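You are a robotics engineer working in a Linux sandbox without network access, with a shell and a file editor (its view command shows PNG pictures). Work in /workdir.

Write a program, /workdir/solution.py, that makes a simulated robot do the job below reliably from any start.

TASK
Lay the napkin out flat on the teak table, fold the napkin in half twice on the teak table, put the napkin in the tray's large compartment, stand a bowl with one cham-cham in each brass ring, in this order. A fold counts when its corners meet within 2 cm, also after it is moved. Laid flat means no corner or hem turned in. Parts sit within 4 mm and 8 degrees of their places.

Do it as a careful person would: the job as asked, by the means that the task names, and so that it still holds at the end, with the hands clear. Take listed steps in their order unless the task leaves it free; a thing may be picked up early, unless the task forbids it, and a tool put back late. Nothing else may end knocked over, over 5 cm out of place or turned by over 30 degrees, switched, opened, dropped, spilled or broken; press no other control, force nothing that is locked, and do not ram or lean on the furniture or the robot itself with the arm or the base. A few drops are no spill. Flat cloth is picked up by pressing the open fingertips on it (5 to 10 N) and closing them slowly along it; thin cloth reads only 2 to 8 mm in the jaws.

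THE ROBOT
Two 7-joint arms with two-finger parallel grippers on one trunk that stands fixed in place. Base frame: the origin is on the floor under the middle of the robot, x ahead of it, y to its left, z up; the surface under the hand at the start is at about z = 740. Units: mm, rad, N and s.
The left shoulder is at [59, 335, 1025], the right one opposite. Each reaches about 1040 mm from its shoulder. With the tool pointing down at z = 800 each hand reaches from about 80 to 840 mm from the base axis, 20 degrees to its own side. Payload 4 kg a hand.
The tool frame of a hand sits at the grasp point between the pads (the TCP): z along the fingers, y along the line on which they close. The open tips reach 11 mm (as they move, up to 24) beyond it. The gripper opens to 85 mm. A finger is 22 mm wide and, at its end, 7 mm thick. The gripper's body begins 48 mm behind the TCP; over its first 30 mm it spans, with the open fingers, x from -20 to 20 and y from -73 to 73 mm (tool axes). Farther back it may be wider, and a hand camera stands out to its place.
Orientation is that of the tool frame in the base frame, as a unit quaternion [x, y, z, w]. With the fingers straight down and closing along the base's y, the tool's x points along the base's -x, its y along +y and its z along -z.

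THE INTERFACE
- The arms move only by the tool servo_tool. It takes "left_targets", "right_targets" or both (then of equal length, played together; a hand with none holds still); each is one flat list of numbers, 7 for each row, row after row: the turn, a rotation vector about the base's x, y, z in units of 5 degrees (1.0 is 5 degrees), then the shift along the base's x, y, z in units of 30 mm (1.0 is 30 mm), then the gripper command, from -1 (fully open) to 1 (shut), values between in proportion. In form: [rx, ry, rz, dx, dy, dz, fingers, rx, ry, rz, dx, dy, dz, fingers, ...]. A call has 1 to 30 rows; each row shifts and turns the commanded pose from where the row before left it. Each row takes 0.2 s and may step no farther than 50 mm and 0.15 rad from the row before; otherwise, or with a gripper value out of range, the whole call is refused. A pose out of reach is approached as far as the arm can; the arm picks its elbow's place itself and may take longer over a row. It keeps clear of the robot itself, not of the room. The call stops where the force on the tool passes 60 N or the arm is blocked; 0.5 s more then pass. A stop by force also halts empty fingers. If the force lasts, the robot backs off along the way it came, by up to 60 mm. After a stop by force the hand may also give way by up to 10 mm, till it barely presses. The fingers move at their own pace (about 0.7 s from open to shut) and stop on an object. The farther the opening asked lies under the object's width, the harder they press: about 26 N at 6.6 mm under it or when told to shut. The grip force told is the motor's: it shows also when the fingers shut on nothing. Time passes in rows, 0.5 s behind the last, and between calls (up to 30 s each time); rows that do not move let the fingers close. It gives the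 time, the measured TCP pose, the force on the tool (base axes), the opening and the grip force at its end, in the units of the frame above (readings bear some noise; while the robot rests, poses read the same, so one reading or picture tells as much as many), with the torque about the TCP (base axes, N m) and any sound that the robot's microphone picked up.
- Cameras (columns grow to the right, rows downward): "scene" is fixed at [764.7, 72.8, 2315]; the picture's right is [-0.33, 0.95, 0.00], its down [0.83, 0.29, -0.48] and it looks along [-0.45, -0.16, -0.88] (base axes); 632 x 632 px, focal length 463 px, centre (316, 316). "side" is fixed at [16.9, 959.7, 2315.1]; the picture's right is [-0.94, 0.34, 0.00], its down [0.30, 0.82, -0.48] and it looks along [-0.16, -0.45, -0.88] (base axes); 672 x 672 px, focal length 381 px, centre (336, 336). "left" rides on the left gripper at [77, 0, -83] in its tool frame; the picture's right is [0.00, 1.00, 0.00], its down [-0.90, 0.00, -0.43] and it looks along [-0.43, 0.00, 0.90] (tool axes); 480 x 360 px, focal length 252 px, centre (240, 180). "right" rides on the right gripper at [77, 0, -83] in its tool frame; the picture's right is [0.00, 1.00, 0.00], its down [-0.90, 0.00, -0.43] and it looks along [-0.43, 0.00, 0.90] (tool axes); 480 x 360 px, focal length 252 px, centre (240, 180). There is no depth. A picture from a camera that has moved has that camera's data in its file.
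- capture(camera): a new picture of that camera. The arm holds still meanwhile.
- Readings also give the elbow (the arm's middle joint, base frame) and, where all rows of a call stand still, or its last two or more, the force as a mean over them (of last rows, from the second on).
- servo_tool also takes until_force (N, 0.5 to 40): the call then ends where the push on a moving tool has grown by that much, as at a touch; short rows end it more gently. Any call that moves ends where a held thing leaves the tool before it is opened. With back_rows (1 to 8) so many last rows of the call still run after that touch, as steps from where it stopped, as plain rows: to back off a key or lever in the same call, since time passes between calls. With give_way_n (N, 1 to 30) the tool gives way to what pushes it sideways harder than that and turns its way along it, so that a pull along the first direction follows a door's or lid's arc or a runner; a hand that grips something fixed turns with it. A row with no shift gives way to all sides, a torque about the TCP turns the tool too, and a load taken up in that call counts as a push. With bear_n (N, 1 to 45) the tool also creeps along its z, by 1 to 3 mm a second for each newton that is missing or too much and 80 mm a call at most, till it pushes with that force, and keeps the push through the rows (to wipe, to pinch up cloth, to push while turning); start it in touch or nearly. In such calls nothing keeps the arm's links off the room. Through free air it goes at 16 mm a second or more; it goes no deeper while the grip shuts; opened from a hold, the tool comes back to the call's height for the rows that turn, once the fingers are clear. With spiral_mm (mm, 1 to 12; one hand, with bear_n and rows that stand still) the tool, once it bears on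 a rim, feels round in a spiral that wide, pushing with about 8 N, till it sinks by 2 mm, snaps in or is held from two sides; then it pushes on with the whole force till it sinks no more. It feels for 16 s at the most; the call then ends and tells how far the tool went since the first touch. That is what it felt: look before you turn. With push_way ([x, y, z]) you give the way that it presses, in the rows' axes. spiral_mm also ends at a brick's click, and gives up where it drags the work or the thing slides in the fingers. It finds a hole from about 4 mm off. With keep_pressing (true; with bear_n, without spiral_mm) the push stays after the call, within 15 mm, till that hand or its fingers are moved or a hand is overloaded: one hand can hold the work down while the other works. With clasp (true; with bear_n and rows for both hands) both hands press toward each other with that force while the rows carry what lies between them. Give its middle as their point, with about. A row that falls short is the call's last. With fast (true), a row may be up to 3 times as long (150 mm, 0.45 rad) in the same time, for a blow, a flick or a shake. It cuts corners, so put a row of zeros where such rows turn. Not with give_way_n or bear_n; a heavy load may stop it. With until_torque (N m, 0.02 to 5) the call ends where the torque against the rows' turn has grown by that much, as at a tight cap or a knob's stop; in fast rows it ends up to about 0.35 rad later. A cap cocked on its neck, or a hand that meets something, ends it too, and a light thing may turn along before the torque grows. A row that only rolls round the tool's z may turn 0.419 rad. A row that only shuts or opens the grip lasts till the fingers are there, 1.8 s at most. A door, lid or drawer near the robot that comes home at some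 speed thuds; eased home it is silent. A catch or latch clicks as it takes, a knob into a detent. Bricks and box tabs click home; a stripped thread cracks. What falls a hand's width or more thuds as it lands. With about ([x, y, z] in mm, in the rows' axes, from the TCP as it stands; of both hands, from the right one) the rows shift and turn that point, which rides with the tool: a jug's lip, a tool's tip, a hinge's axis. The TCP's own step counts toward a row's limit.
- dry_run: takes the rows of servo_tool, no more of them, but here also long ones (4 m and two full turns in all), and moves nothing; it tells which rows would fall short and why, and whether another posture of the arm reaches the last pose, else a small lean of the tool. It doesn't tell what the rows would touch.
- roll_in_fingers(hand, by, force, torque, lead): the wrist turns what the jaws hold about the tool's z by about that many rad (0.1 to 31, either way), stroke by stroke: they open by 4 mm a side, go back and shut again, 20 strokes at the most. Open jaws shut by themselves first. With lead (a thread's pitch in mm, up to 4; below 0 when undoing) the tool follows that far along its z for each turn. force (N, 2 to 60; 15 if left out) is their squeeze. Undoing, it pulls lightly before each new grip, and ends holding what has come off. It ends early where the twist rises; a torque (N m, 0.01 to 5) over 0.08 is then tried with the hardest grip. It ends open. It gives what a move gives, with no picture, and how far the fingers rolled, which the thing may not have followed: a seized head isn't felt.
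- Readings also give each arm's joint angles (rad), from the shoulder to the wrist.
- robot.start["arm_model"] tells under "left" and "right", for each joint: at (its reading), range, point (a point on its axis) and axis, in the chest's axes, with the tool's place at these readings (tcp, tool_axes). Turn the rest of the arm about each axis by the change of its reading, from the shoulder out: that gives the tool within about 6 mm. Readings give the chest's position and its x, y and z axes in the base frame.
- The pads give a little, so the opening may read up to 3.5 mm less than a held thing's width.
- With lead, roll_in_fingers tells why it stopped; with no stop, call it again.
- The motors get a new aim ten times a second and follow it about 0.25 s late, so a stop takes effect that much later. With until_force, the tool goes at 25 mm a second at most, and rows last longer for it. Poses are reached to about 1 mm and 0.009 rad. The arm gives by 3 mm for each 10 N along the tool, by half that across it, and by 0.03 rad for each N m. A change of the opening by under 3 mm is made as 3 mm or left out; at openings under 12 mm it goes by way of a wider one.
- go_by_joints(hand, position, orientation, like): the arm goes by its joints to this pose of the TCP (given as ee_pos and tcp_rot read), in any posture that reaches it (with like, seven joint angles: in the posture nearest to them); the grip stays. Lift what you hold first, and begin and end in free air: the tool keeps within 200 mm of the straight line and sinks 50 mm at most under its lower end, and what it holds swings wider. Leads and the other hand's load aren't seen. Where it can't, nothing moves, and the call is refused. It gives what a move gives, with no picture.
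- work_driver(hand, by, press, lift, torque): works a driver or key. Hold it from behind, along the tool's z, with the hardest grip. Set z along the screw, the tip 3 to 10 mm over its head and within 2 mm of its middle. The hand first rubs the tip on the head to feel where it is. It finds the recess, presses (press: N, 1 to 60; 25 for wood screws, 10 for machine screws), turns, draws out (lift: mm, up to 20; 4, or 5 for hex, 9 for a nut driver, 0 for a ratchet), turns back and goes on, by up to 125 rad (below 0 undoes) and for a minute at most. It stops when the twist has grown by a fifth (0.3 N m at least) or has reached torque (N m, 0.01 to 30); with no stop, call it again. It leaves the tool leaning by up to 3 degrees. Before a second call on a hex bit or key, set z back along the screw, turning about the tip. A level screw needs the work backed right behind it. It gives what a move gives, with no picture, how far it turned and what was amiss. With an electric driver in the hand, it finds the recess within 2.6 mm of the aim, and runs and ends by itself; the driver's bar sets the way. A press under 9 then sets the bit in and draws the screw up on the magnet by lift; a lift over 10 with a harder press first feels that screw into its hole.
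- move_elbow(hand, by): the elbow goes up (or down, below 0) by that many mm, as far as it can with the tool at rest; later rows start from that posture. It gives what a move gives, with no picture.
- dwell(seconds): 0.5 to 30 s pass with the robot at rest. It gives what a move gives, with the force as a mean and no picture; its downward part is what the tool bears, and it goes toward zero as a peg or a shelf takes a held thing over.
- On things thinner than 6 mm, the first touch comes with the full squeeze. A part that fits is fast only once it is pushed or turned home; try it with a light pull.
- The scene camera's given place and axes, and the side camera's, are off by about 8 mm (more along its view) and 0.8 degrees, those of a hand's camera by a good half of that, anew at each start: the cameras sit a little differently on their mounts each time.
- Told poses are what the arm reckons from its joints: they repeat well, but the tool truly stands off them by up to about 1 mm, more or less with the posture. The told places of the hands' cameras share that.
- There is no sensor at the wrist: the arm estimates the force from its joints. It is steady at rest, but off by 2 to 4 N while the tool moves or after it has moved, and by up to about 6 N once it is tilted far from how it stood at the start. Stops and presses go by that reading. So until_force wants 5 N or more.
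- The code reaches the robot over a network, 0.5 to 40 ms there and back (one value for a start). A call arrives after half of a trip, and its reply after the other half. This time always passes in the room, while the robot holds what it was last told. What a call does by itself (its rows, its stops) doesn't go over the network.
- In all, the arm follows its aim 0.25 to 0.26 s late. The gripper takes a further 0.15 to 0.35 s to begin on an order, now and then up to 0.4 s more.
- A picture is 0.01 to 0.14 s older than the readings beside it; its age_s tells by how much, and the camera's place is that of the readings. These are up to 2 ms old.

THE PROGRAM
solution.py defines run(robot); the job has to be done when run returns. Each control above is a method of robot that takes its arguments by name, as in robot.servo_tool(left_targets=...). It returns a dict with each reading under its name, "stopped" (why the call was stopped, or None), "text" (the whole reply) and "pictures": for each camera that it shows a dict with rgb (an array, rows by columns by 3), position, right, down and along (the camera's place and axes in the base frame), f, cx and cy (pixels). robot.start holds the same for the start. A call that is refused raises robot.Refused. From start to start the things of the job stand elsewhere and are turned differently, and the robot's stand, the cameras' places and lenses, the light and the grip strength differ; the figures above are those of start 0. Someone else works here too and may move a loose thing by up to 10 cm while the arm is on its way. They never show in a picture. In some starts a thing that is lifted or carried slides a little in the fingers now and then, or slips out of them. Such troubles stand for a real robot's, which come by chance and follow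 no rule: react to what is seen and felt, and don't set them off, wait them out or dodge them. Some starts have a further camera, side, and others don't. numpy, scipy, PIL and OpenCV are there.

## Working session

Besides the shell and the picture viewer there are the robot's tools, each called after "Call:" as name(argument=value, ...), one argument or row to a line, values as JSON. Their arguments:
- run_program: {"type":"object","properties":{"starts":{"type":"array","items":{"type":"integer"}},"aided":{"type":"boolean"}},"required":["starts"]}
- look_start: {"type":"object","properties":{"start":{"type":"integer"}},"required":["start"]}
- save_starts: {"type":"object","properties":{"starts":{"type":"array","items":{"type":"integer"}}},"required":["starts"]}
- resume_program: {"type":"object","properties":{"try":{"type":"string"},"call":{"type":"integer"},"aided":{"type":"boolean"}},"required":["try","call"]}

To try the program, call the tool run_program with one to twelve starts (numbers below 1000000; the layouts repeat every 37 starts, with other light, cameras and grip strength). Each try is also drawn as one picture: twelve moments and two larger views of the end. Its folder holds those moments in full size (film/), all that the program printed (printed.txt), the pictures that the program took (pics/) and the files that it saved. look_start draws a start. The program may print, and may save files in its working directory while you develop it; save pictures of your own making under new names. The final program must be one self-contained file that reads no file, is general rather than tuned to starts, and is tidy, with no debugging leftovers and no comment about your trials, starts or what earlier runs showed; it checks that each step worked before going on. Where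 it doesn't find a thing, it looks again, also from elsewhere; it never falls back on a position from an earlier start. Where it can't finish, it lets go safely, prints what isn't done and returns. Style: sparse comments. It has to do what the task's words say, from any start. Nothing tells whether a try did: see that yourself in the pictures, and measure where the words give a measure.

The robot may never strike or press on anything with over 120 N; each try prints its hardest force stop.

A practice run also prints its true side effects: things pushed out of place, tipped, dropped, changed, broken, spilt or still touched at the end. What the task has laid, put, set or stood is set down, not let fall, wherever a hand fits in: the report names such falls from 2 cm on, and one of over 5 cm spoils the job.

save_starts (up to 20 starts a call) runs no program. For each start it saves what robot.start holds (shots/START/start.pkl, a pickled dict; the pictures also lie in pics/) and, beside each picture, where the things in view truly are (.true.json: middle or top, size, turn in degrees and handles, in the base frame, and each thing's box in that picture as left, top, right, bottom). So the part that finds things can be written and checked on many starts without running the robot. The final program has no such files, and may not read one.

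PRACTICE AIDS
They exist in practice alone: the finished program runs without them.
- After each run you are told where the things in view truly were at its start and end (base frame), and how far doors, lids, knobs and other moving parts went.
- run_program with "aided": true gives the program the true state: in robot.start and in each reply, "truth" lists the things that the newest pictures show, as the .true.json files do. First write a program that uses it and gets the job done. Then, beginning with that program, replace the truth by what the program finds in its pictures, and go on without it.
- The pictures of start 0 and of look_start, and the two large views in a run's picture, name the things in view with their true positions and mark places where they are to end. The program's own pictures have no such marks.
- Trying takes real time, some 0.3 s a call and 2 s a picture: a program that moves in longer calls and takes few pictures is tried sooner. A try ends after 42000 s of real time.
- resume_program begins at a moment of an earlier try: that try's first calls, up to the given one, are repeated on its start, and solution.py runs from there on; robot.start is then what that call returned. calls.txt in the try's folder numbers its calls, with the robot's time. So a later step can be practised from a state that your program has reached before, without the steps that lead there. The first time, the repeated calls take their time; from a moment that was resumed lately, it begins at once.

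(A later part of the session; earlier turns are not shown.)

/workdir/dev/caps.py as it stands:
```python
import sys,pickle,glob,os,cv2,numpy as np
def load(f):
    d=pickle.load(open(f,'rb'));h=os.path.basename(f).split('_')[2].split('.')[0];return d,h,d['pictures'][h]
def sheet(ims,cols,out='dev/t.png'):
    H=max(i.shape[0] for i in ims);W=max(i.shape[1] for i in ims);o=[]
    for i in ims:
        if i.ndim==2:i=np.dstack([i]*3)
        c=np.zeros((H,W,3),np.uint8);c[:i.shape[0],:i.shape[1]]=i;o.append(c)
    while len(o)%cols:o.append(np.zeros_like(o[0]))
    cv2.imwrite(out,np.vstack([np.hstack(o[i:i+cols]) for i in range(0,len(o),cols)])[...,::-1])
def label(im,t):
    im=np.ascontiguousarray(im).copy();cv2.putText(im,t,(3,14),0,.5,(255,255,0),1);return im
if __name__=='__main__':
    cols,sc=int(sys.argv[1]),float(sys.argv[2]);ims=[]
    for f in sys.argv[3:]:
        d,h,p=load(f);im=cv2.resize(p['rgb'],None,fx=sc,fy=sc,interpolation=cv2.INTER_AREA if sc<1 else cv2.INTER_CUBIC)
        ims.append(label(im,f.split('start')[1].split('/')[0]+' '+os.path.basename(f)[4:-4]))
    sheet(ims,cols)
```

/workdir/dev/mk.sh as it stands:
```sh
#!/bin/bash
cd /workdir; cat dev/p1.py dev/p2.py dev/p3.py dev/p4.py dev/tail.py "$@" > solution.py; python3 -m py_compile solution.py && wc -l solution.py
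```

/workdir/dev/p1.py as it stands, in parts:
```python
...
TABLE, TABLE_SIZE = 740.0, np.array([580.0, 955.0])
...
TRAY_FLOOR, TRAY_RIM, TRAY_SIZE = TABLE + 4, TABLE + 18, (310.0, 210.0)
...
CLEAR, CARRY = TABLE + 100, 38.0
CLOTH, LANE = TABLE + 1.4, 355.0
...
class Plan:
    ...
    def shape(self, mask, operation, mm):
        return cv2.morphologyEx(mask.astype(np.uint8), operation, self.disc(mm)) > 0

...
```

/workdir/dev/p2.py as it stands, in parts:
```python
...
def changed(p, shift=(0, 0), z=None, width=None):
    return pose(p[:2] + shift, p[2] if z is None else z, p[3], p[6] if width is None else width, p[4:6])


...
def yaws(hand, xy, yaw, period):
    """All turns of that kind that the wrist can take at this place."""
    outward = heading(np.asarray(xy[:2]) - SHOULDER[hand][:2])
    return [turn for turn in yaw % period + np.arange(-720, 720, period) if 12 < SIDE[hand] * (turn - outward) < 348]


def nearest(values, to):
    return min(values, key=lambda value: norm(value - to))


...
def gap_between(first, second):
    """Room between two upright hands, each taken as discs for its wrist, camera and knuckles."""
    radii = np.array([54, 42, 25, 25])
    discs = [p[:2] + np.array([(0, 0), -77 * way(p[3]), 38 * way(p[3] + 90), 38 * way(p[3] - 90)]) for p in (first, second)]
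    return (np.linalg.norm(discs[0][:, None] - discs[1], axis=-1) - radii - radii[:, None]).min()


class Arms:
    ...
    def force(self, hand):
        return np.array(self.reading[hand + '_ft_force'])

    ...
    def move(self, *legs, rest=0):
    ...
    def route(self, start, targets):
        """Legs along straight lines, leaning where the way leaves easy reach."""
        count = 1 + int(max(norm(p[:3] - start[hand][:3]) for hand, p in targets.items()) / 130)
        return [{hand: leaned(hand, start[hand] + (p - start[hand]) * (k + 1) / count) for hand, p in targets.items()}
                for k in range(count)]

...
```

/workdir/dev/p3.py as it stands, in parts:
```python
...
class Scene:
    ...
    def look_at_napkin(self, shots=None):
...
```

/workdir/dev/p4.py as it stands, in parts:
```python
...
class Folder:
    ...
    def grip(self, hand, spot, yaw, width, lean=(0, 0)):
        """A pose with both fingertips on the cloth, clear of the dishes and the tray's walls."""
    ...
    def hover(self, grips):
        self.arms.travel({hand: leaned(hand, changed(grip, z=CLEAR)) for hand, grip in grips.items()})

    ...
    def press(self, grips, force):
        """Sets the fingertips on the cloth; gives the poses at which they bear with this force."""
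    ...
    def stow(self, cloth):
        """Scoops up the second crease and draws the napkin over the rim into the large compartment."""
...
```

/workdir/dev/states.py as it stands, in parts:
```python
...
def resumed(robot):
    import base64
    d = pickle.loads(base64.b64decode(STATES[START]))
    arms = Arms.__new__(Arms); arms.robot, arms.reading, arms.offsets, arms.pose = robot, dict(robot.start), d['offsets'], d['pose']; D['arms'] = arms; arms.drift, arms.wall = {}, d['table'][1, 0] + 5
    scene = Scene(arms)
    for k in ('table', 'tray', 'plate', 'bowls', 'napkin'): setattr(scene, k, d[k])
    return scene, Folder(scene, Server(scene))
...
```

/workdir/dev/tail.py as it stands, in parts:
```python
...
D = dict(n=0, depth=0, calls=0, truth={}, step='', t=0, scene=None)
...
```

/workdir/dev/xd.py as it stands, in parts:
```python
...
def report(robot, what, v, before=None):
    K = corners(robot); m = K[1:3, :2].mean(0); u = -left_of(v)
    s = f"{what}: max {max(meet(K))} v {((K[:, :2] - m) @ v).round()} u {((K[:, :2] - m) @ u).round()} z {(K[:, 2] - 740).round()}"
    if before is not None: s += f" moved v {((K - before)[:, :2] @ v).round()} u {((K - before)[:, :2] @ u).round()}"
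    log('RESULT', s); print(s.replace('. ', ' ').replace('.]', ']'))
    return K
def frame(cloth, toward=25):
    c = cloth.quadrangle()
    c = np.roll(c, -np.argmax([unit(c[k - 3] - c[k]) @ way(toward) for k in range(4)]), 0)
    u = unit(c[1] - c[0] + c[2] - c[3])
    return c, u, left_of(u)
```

```bash
cd /workdir && python3 dev/f2.py 3 560 '.' 'runs/067*' ; grep -E 'servo|TRUE' runs/067_start622/log.txt | cut -c1-130 | tail -8; python3 dev/caps.py 2 1.6 runs/067_start622/cap_00[0-3]*; cp dev/t.png dev/t2.png; python3 dev/f2.py 3 560 '.' 'runs/067*'; python3 -c "
import cv2,numpy as np
a=cv2.imread('dev/t.png');b=cv2.imread('dev/t2.png');w=max(a.shape[1],b.shape[1])
p=lambda i:np.pad(i,((0,0),(0,w-i.shape[1]),(0,0)))
cv2.imwrite('dev/t.png',np.vstack([p(a),p(b[:576])]))"
```

```text
#22 servo 219.7 r [ 602.  -156.7  769.5] F[-0.3 -0.5  0.2] w0.0/34.4  
#24 servo 222.6 r [511.  -63.7 804.3] F[-1.3  0.1  0.5] w0.0/34.3  
#26 servo 224.5 r [ 602.7 -156.8  808.4] F[-2.1 -0.2  0.2] w0.0/34.6  
#27 servo 226.2 r [ 601.5 -157.1  768.3] F[-0.3 -1.1  0.8] w0.0/34.6  
#29 servo 229.7 r [510.6 -65.  803. ] F[-0.3 -0.9  0.6] w0.0/34.8  
 #31 servo 230.6 l [ 300.5  620.3 1041.5] F[ 0.4  0.  -0.4] w85.1/0.0 r [510.5 -65.4 863.4] F[-1.  -0.8  0.4] w0.0/34.6  
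 #32 servo 235.1 l [519.2  17.  984.5] F[0.7 0.2 0.2] w85.1/0.1 r [ 518.2 -296.6  984.3] F[-0.1 -0.8  0.8] w85.1/0.0  
= TRUE [[483, -34, 741], [477, -29, 744], [467, -26, 741], [466, -35, 741]] 0.26 762.0 meet [8, 11, 9, 17, 18, 13]
```

View /workdir/dev/t.png

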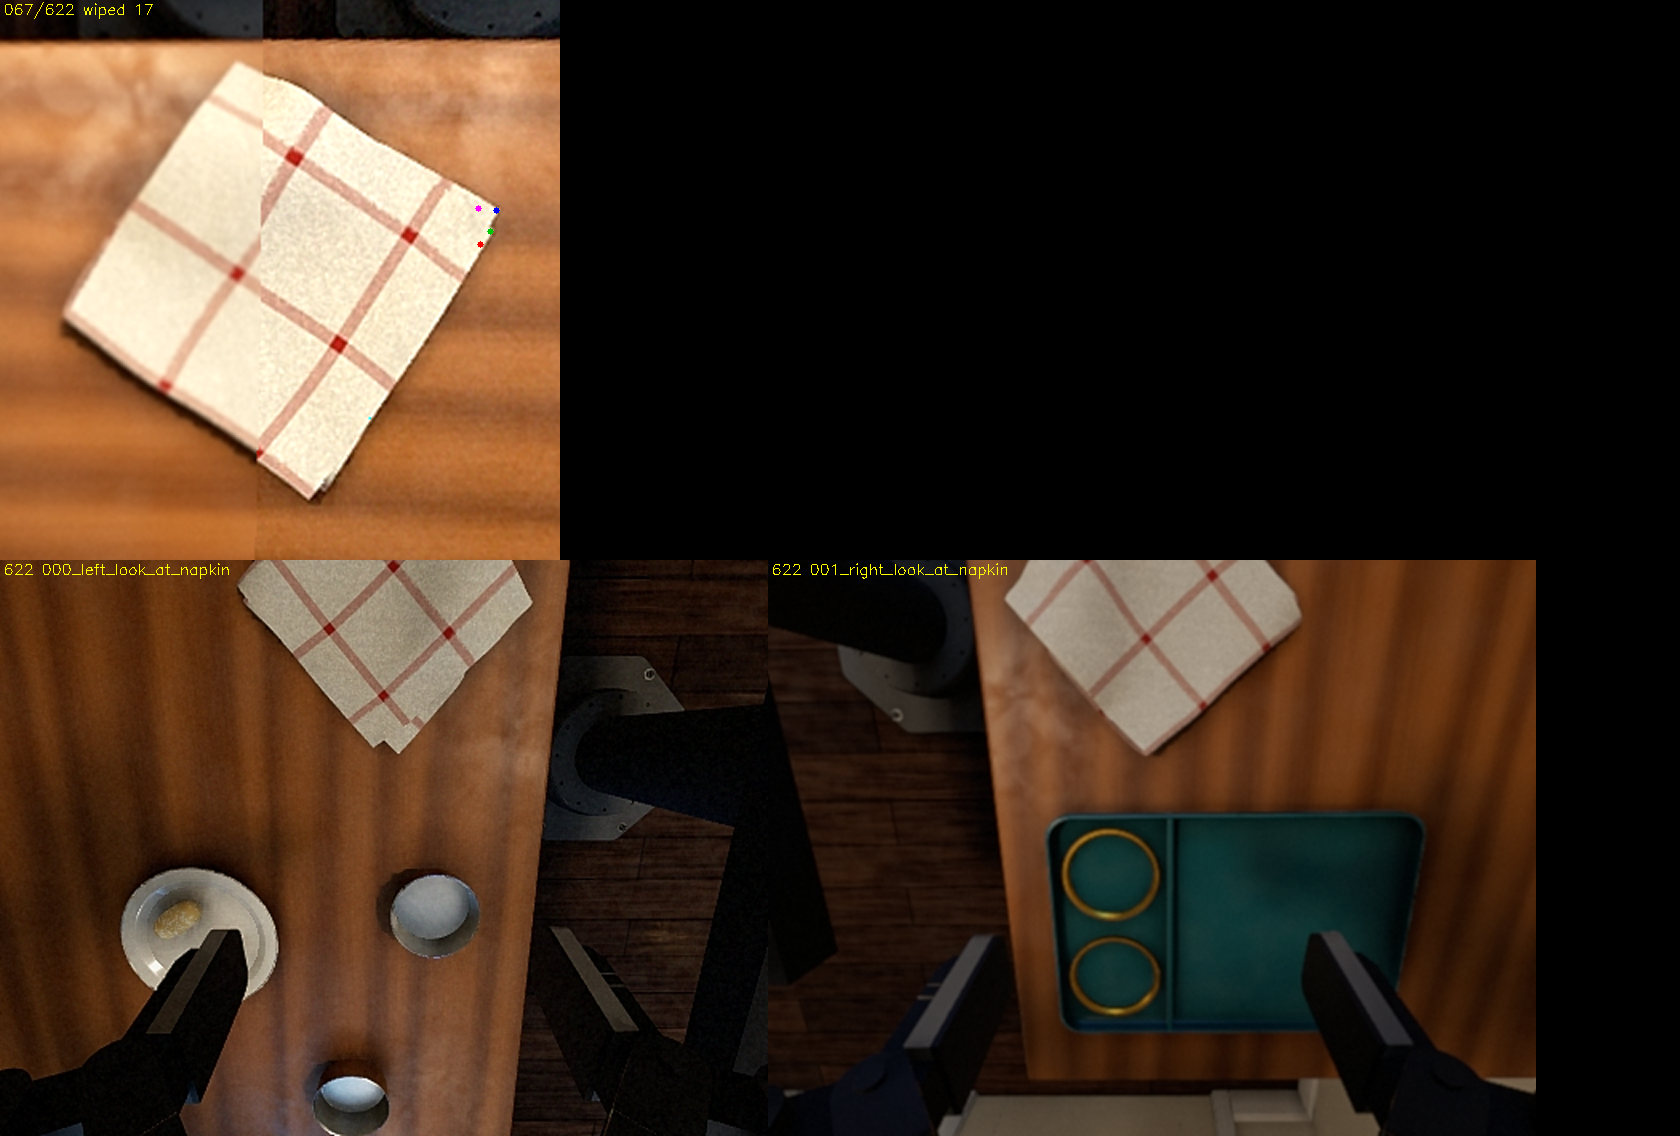

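```bash
cd /workdir
cat > dev/x23.py <<'E'
def finger(f, hand, spot, yaw, lean=(0, 0)):
    return f.grip(hand, spot, nearest(yaws(hand, spot, yaw, 180), yaw), 0, lean)
def trial(robot):
    scene, f = resumed(robot); arms = f.arms
    cloth = scene.look_at_napkin(); c, u, v = frame(cloth)
    K = report(robot, 'start', v)
    a = finger(f, 'right', c[1] - 60 * u + 14 * v, -90 - 45, 12 * v); a[2] += 3
    b = finger(f, 'left', c[1] - 28 * u + 50 * v, 135, -15 * v)
    f.hover({'right': a})
    p = f.press({'right': a}, 6)['right']; print('press z', round(p[2] - TABLE, 1), arms.force('right'))
    q = changed(p, -45 * v)
    arms.move({'right': p}, {'right': q, 'step': 8}, rest=1)
    K = report(robot, 'dragged', v, K)
    start = changed(b, z=TABLE + 40); start[:2] = c[1] - 45 * v - 28 * u + 100 * v
    print('gap', gap_between(q, start), np.sin(np.radians(15)) * 11)
    arms.move(*arms.route(arms.pose, {'left': changed(start, 60 * v, z=CLEAR)}), {'left': start}, rest=2)
    for height in (5, 4, 3, 2):
        low = changed(start, z=TABLE + height + b[2] - CLOTH)
        arms.move({'left': start}, rest=1); F0 = arms.force('left')[2]
        arms.move({'left': low, 'step': 10}, rest=2); F = arms.force('left')[2] - F0
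        arms.move({'left': changed(low, 30 * v), 'step': 6}, {'left': changed(start, 32 * v)})
        K = report(robot, f'wiped {height} F{F:.1f}', v, K)
    arms.move({'right': changed(q, z=TABLE + 40)})
    K = report(robot, 'free', v, K)
    D['last'] = 'wiped'
    cloth = scene.look_at_napkin()
    f.stow(cloth); cloth = scene.look_at_napkin(); c, u, v = frame(cloth, 0)
    K = report(robot, 'stow', v)
    b = finger(f, 'right', c[1] - 40 * u + 100 * v, -180)
    f.hover({'right': b})
    for height in (5, 4, 3):
        low = changed(b, z=TRAY_FLOOR + height); start = changed(b, z=TABLE + 40)
        arms.move({'right': start}, rest=1); F0 = arms.force('right')[2]
        arms.move({'right': low, 'step': 10}, rest=2); F = arms.force('right')[2] - F0
        arms.move({'right': changed(low, 16 * v), 'step': 6}, {'right': changed(start, 17 * v)})
        K = report(robot, f'wiped {height} F{F:.1f}', v, K)
    D['last'] = 'wiped'
    cloth = scene.look_at_napkin()
E
dev/mk.sh dev/states.py dev/xd.py dev/x23.py
```

```text
1563 solution.py
```

Call:
resume_program(
  try="066_start622",
  call=120,
  aided=true,
)

```text
start 622: the program ran to its end; ended at 283 s after 62 calls; force stops 0; side effects: none; picture: runs/068_start622/film.png
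truly, at the start (base frame, mm): napkin middle [558.0, -102.0, 766.0], its own corners [[633.0, -180.0, 741.0], [635.0, -70.0, 741.0], [579.0, -7.0, 741.0], [438.0, -149.0, 741.0]], 27% lying open; teak table top [683.0, -92.0, 740.0], turned 90.0 degrees; tray's large compartment top [634.0, -400.0, 744.0], turned 90.0 degrees; steel katori bowl middle [554.0, 305.0, 754.0], turned 81.0 degrees; coconut cham-cham middle [672.0, 129.0, 755.0], turned -147.0 degrees; steel katori bowl middle [478.0, 102.0, 754.0], turned 159.0 degrees; coconut cham-cham middle [702.0, 83.0, 755.0], turned -147.0 degrees; sweets plate middle [687.0, 106.0, 748.0], turned 123.0 degrees; teal tray middle [583.0, -400.0, 749.0], turned -90.0 degrees
truly, at the end (base frame, mm): napkin middle [639.0, -381.0, 747.0], its own corners [[707.0, -305.0, 745.0], [705.0, -299.0, 755.0], [707.0, -298.0, 745.0], [699.0, -298.0, 745.0]], 26% lying open; teak table top [683.0, -92.0, 740.0], turned 90.0 degrees; tray's large compartment top [634.0, -400.0, 744.0], turned 90.0 degrees; steel katori bowl middle [554.0, 305.0, 754.0], turned 81.0 degrees; coconut cham-cham middle [672.0, 155.0, 755.0], turned -147.0 degrees; steel katori bowl middle [478.0, 102.0, 754.0], turned 159.0 degrees; coconut cham-cham middle [702.0, 110.0, 755.0], turned -147.0 degrees; teal tray middle [583.0, -400.0, 749.0], turned -90.0 degrees; sweets plate middle [687.0, 133.0, 748.0], turned 123.0 degrees
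start: max 24 v [-16   2  -2 -16] u [15  5 -5  7] z [3 1 1 1]
press z 3.0 [-0.4  0.1  1.2]
dragged: max 26 v [-18   1  -1 -15] u [15  5 -5  7] z [4 1 1 1] moved v [-3 -1  0  0] u [0 0 0 0]
gap -62.24889240349542 2.847009496127728
wiped 5 F0.2: max 26 v [-18   1  -1 -15] u [15  5 -5  7] z [4 1 1 1] moved v [0 0 0 0] u [0 0 0 0]
wiped 4 F-0.3: max 23 v [-15   1  -1 -15] u [14  5 -5  7] z [4 2 1 1] moved v [3 0 0 0] u [-1  0  0  0]
wiped 3 F0.3: max 17 v [ -6   2  -2 -14] u [ 7  5 -5  7] z [5 1 1 1] moved v [20 11 10 11] u [-11  -4  -4  -4]
wiped 2 F0.2: max 18 v [ -6   2  -2 -13] u [ 8  4 -4 10] z [5 1 1 1] moved v [27 27 26 27] u [-17 -19 -18 -15]
free: max 18 v [ -6   2  -2 -13] u [ 8  4 -4 10] z [5 1 1 1] moved v [0 0 0 0] u [0 0 0 0]
stow: max 11 v [ -6   0  -0 -10] u [ 3  4 -4  3] z [9 5 5 5]
wiped 5 F1.2: max 11 v [ -6   0  -0 -10] u [ 3  4 -4  3] z [10  5  5  5] moved v [0 0 0 0] u [0 0 0 0]
wiped 4 F0.5: max 13 v [ -5   0  -0 -11] u [ 2  4 -4  4] z [9 5 5 5] moved v [6 5 5 4] u [-3 -2 -2 -1]
wiped 3 F1.6: max 12 v [-1 -0  0 -7] u [ 2  4 -4  4] z [15  5  5  5] moved v [13  9 10 13] u [-4 -3 -4 -4]
```

```bash
cd /workdir; ls; ls dev; wc -l dev/p*.py dev/tail.py
```

```text
MUJOCO_LOG.TXT
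__pycache__
dev
pics
runs
shots
sim
solution.py
start0
ba.pkl
ba.py
base0.py
base1.py
base2.py
caps.py
cl.py
e1.py
e10.py
e11.py
e2.py
e3.py
e4.py
e5.py
e6.py
e7.py
e8.py
e9.py
emb.py
f2.py
fc.py
keys0.py
m0.png
m20.png
mk.sh
mont.py
n.png
off
off.py
p1.py
p1n.py
p2.py
p3.py
p4.py
p4_020.py
p4_028.py
p4_033.py
p4_047.py
p4_048.py
p4_058.py
res.sh
rt.py
rv.py
s1.py
states.py
sum.py
t.png
t1.png
t1.py
t10.py
t11.py
t12.py
t13.py
t14.py
t15.py
t16.py
t17.py
t18.py
t19.py
t2.png
t2.py
t20.py
t21.py
t3.py
t4.py
t5.py
t6.py
t7.py
t8.py
t9.py
tail.py
tile.py
ts1.png
ts2.png
vt.py
x1.py
x10.py
x11.py
x12.py
x13.py
x14.py
x15.py
x16.py
x17.py
x18.py
x19.py
x2.py
x20.py
x21.py
x22.py
x23.py
x3.py
x4.py
x5.py
x6.py
x7.py
x8.py
x9.py
xc.py
xd.py
zc.py
   392 dev/p1.py
   359 dev/p1n.py
   186 dev/p2.py
   365 dev/p3.py
   447 dev/p4.py
   293 dev/p4_020.py
   310 dev/p4_028.py
   382 dev/p4_033.py
   403 dev/p4_047.py
   427 dev/p4_048.py
   431 dev/p4_058.py
    67 dev/tail.py
  4062 total
```

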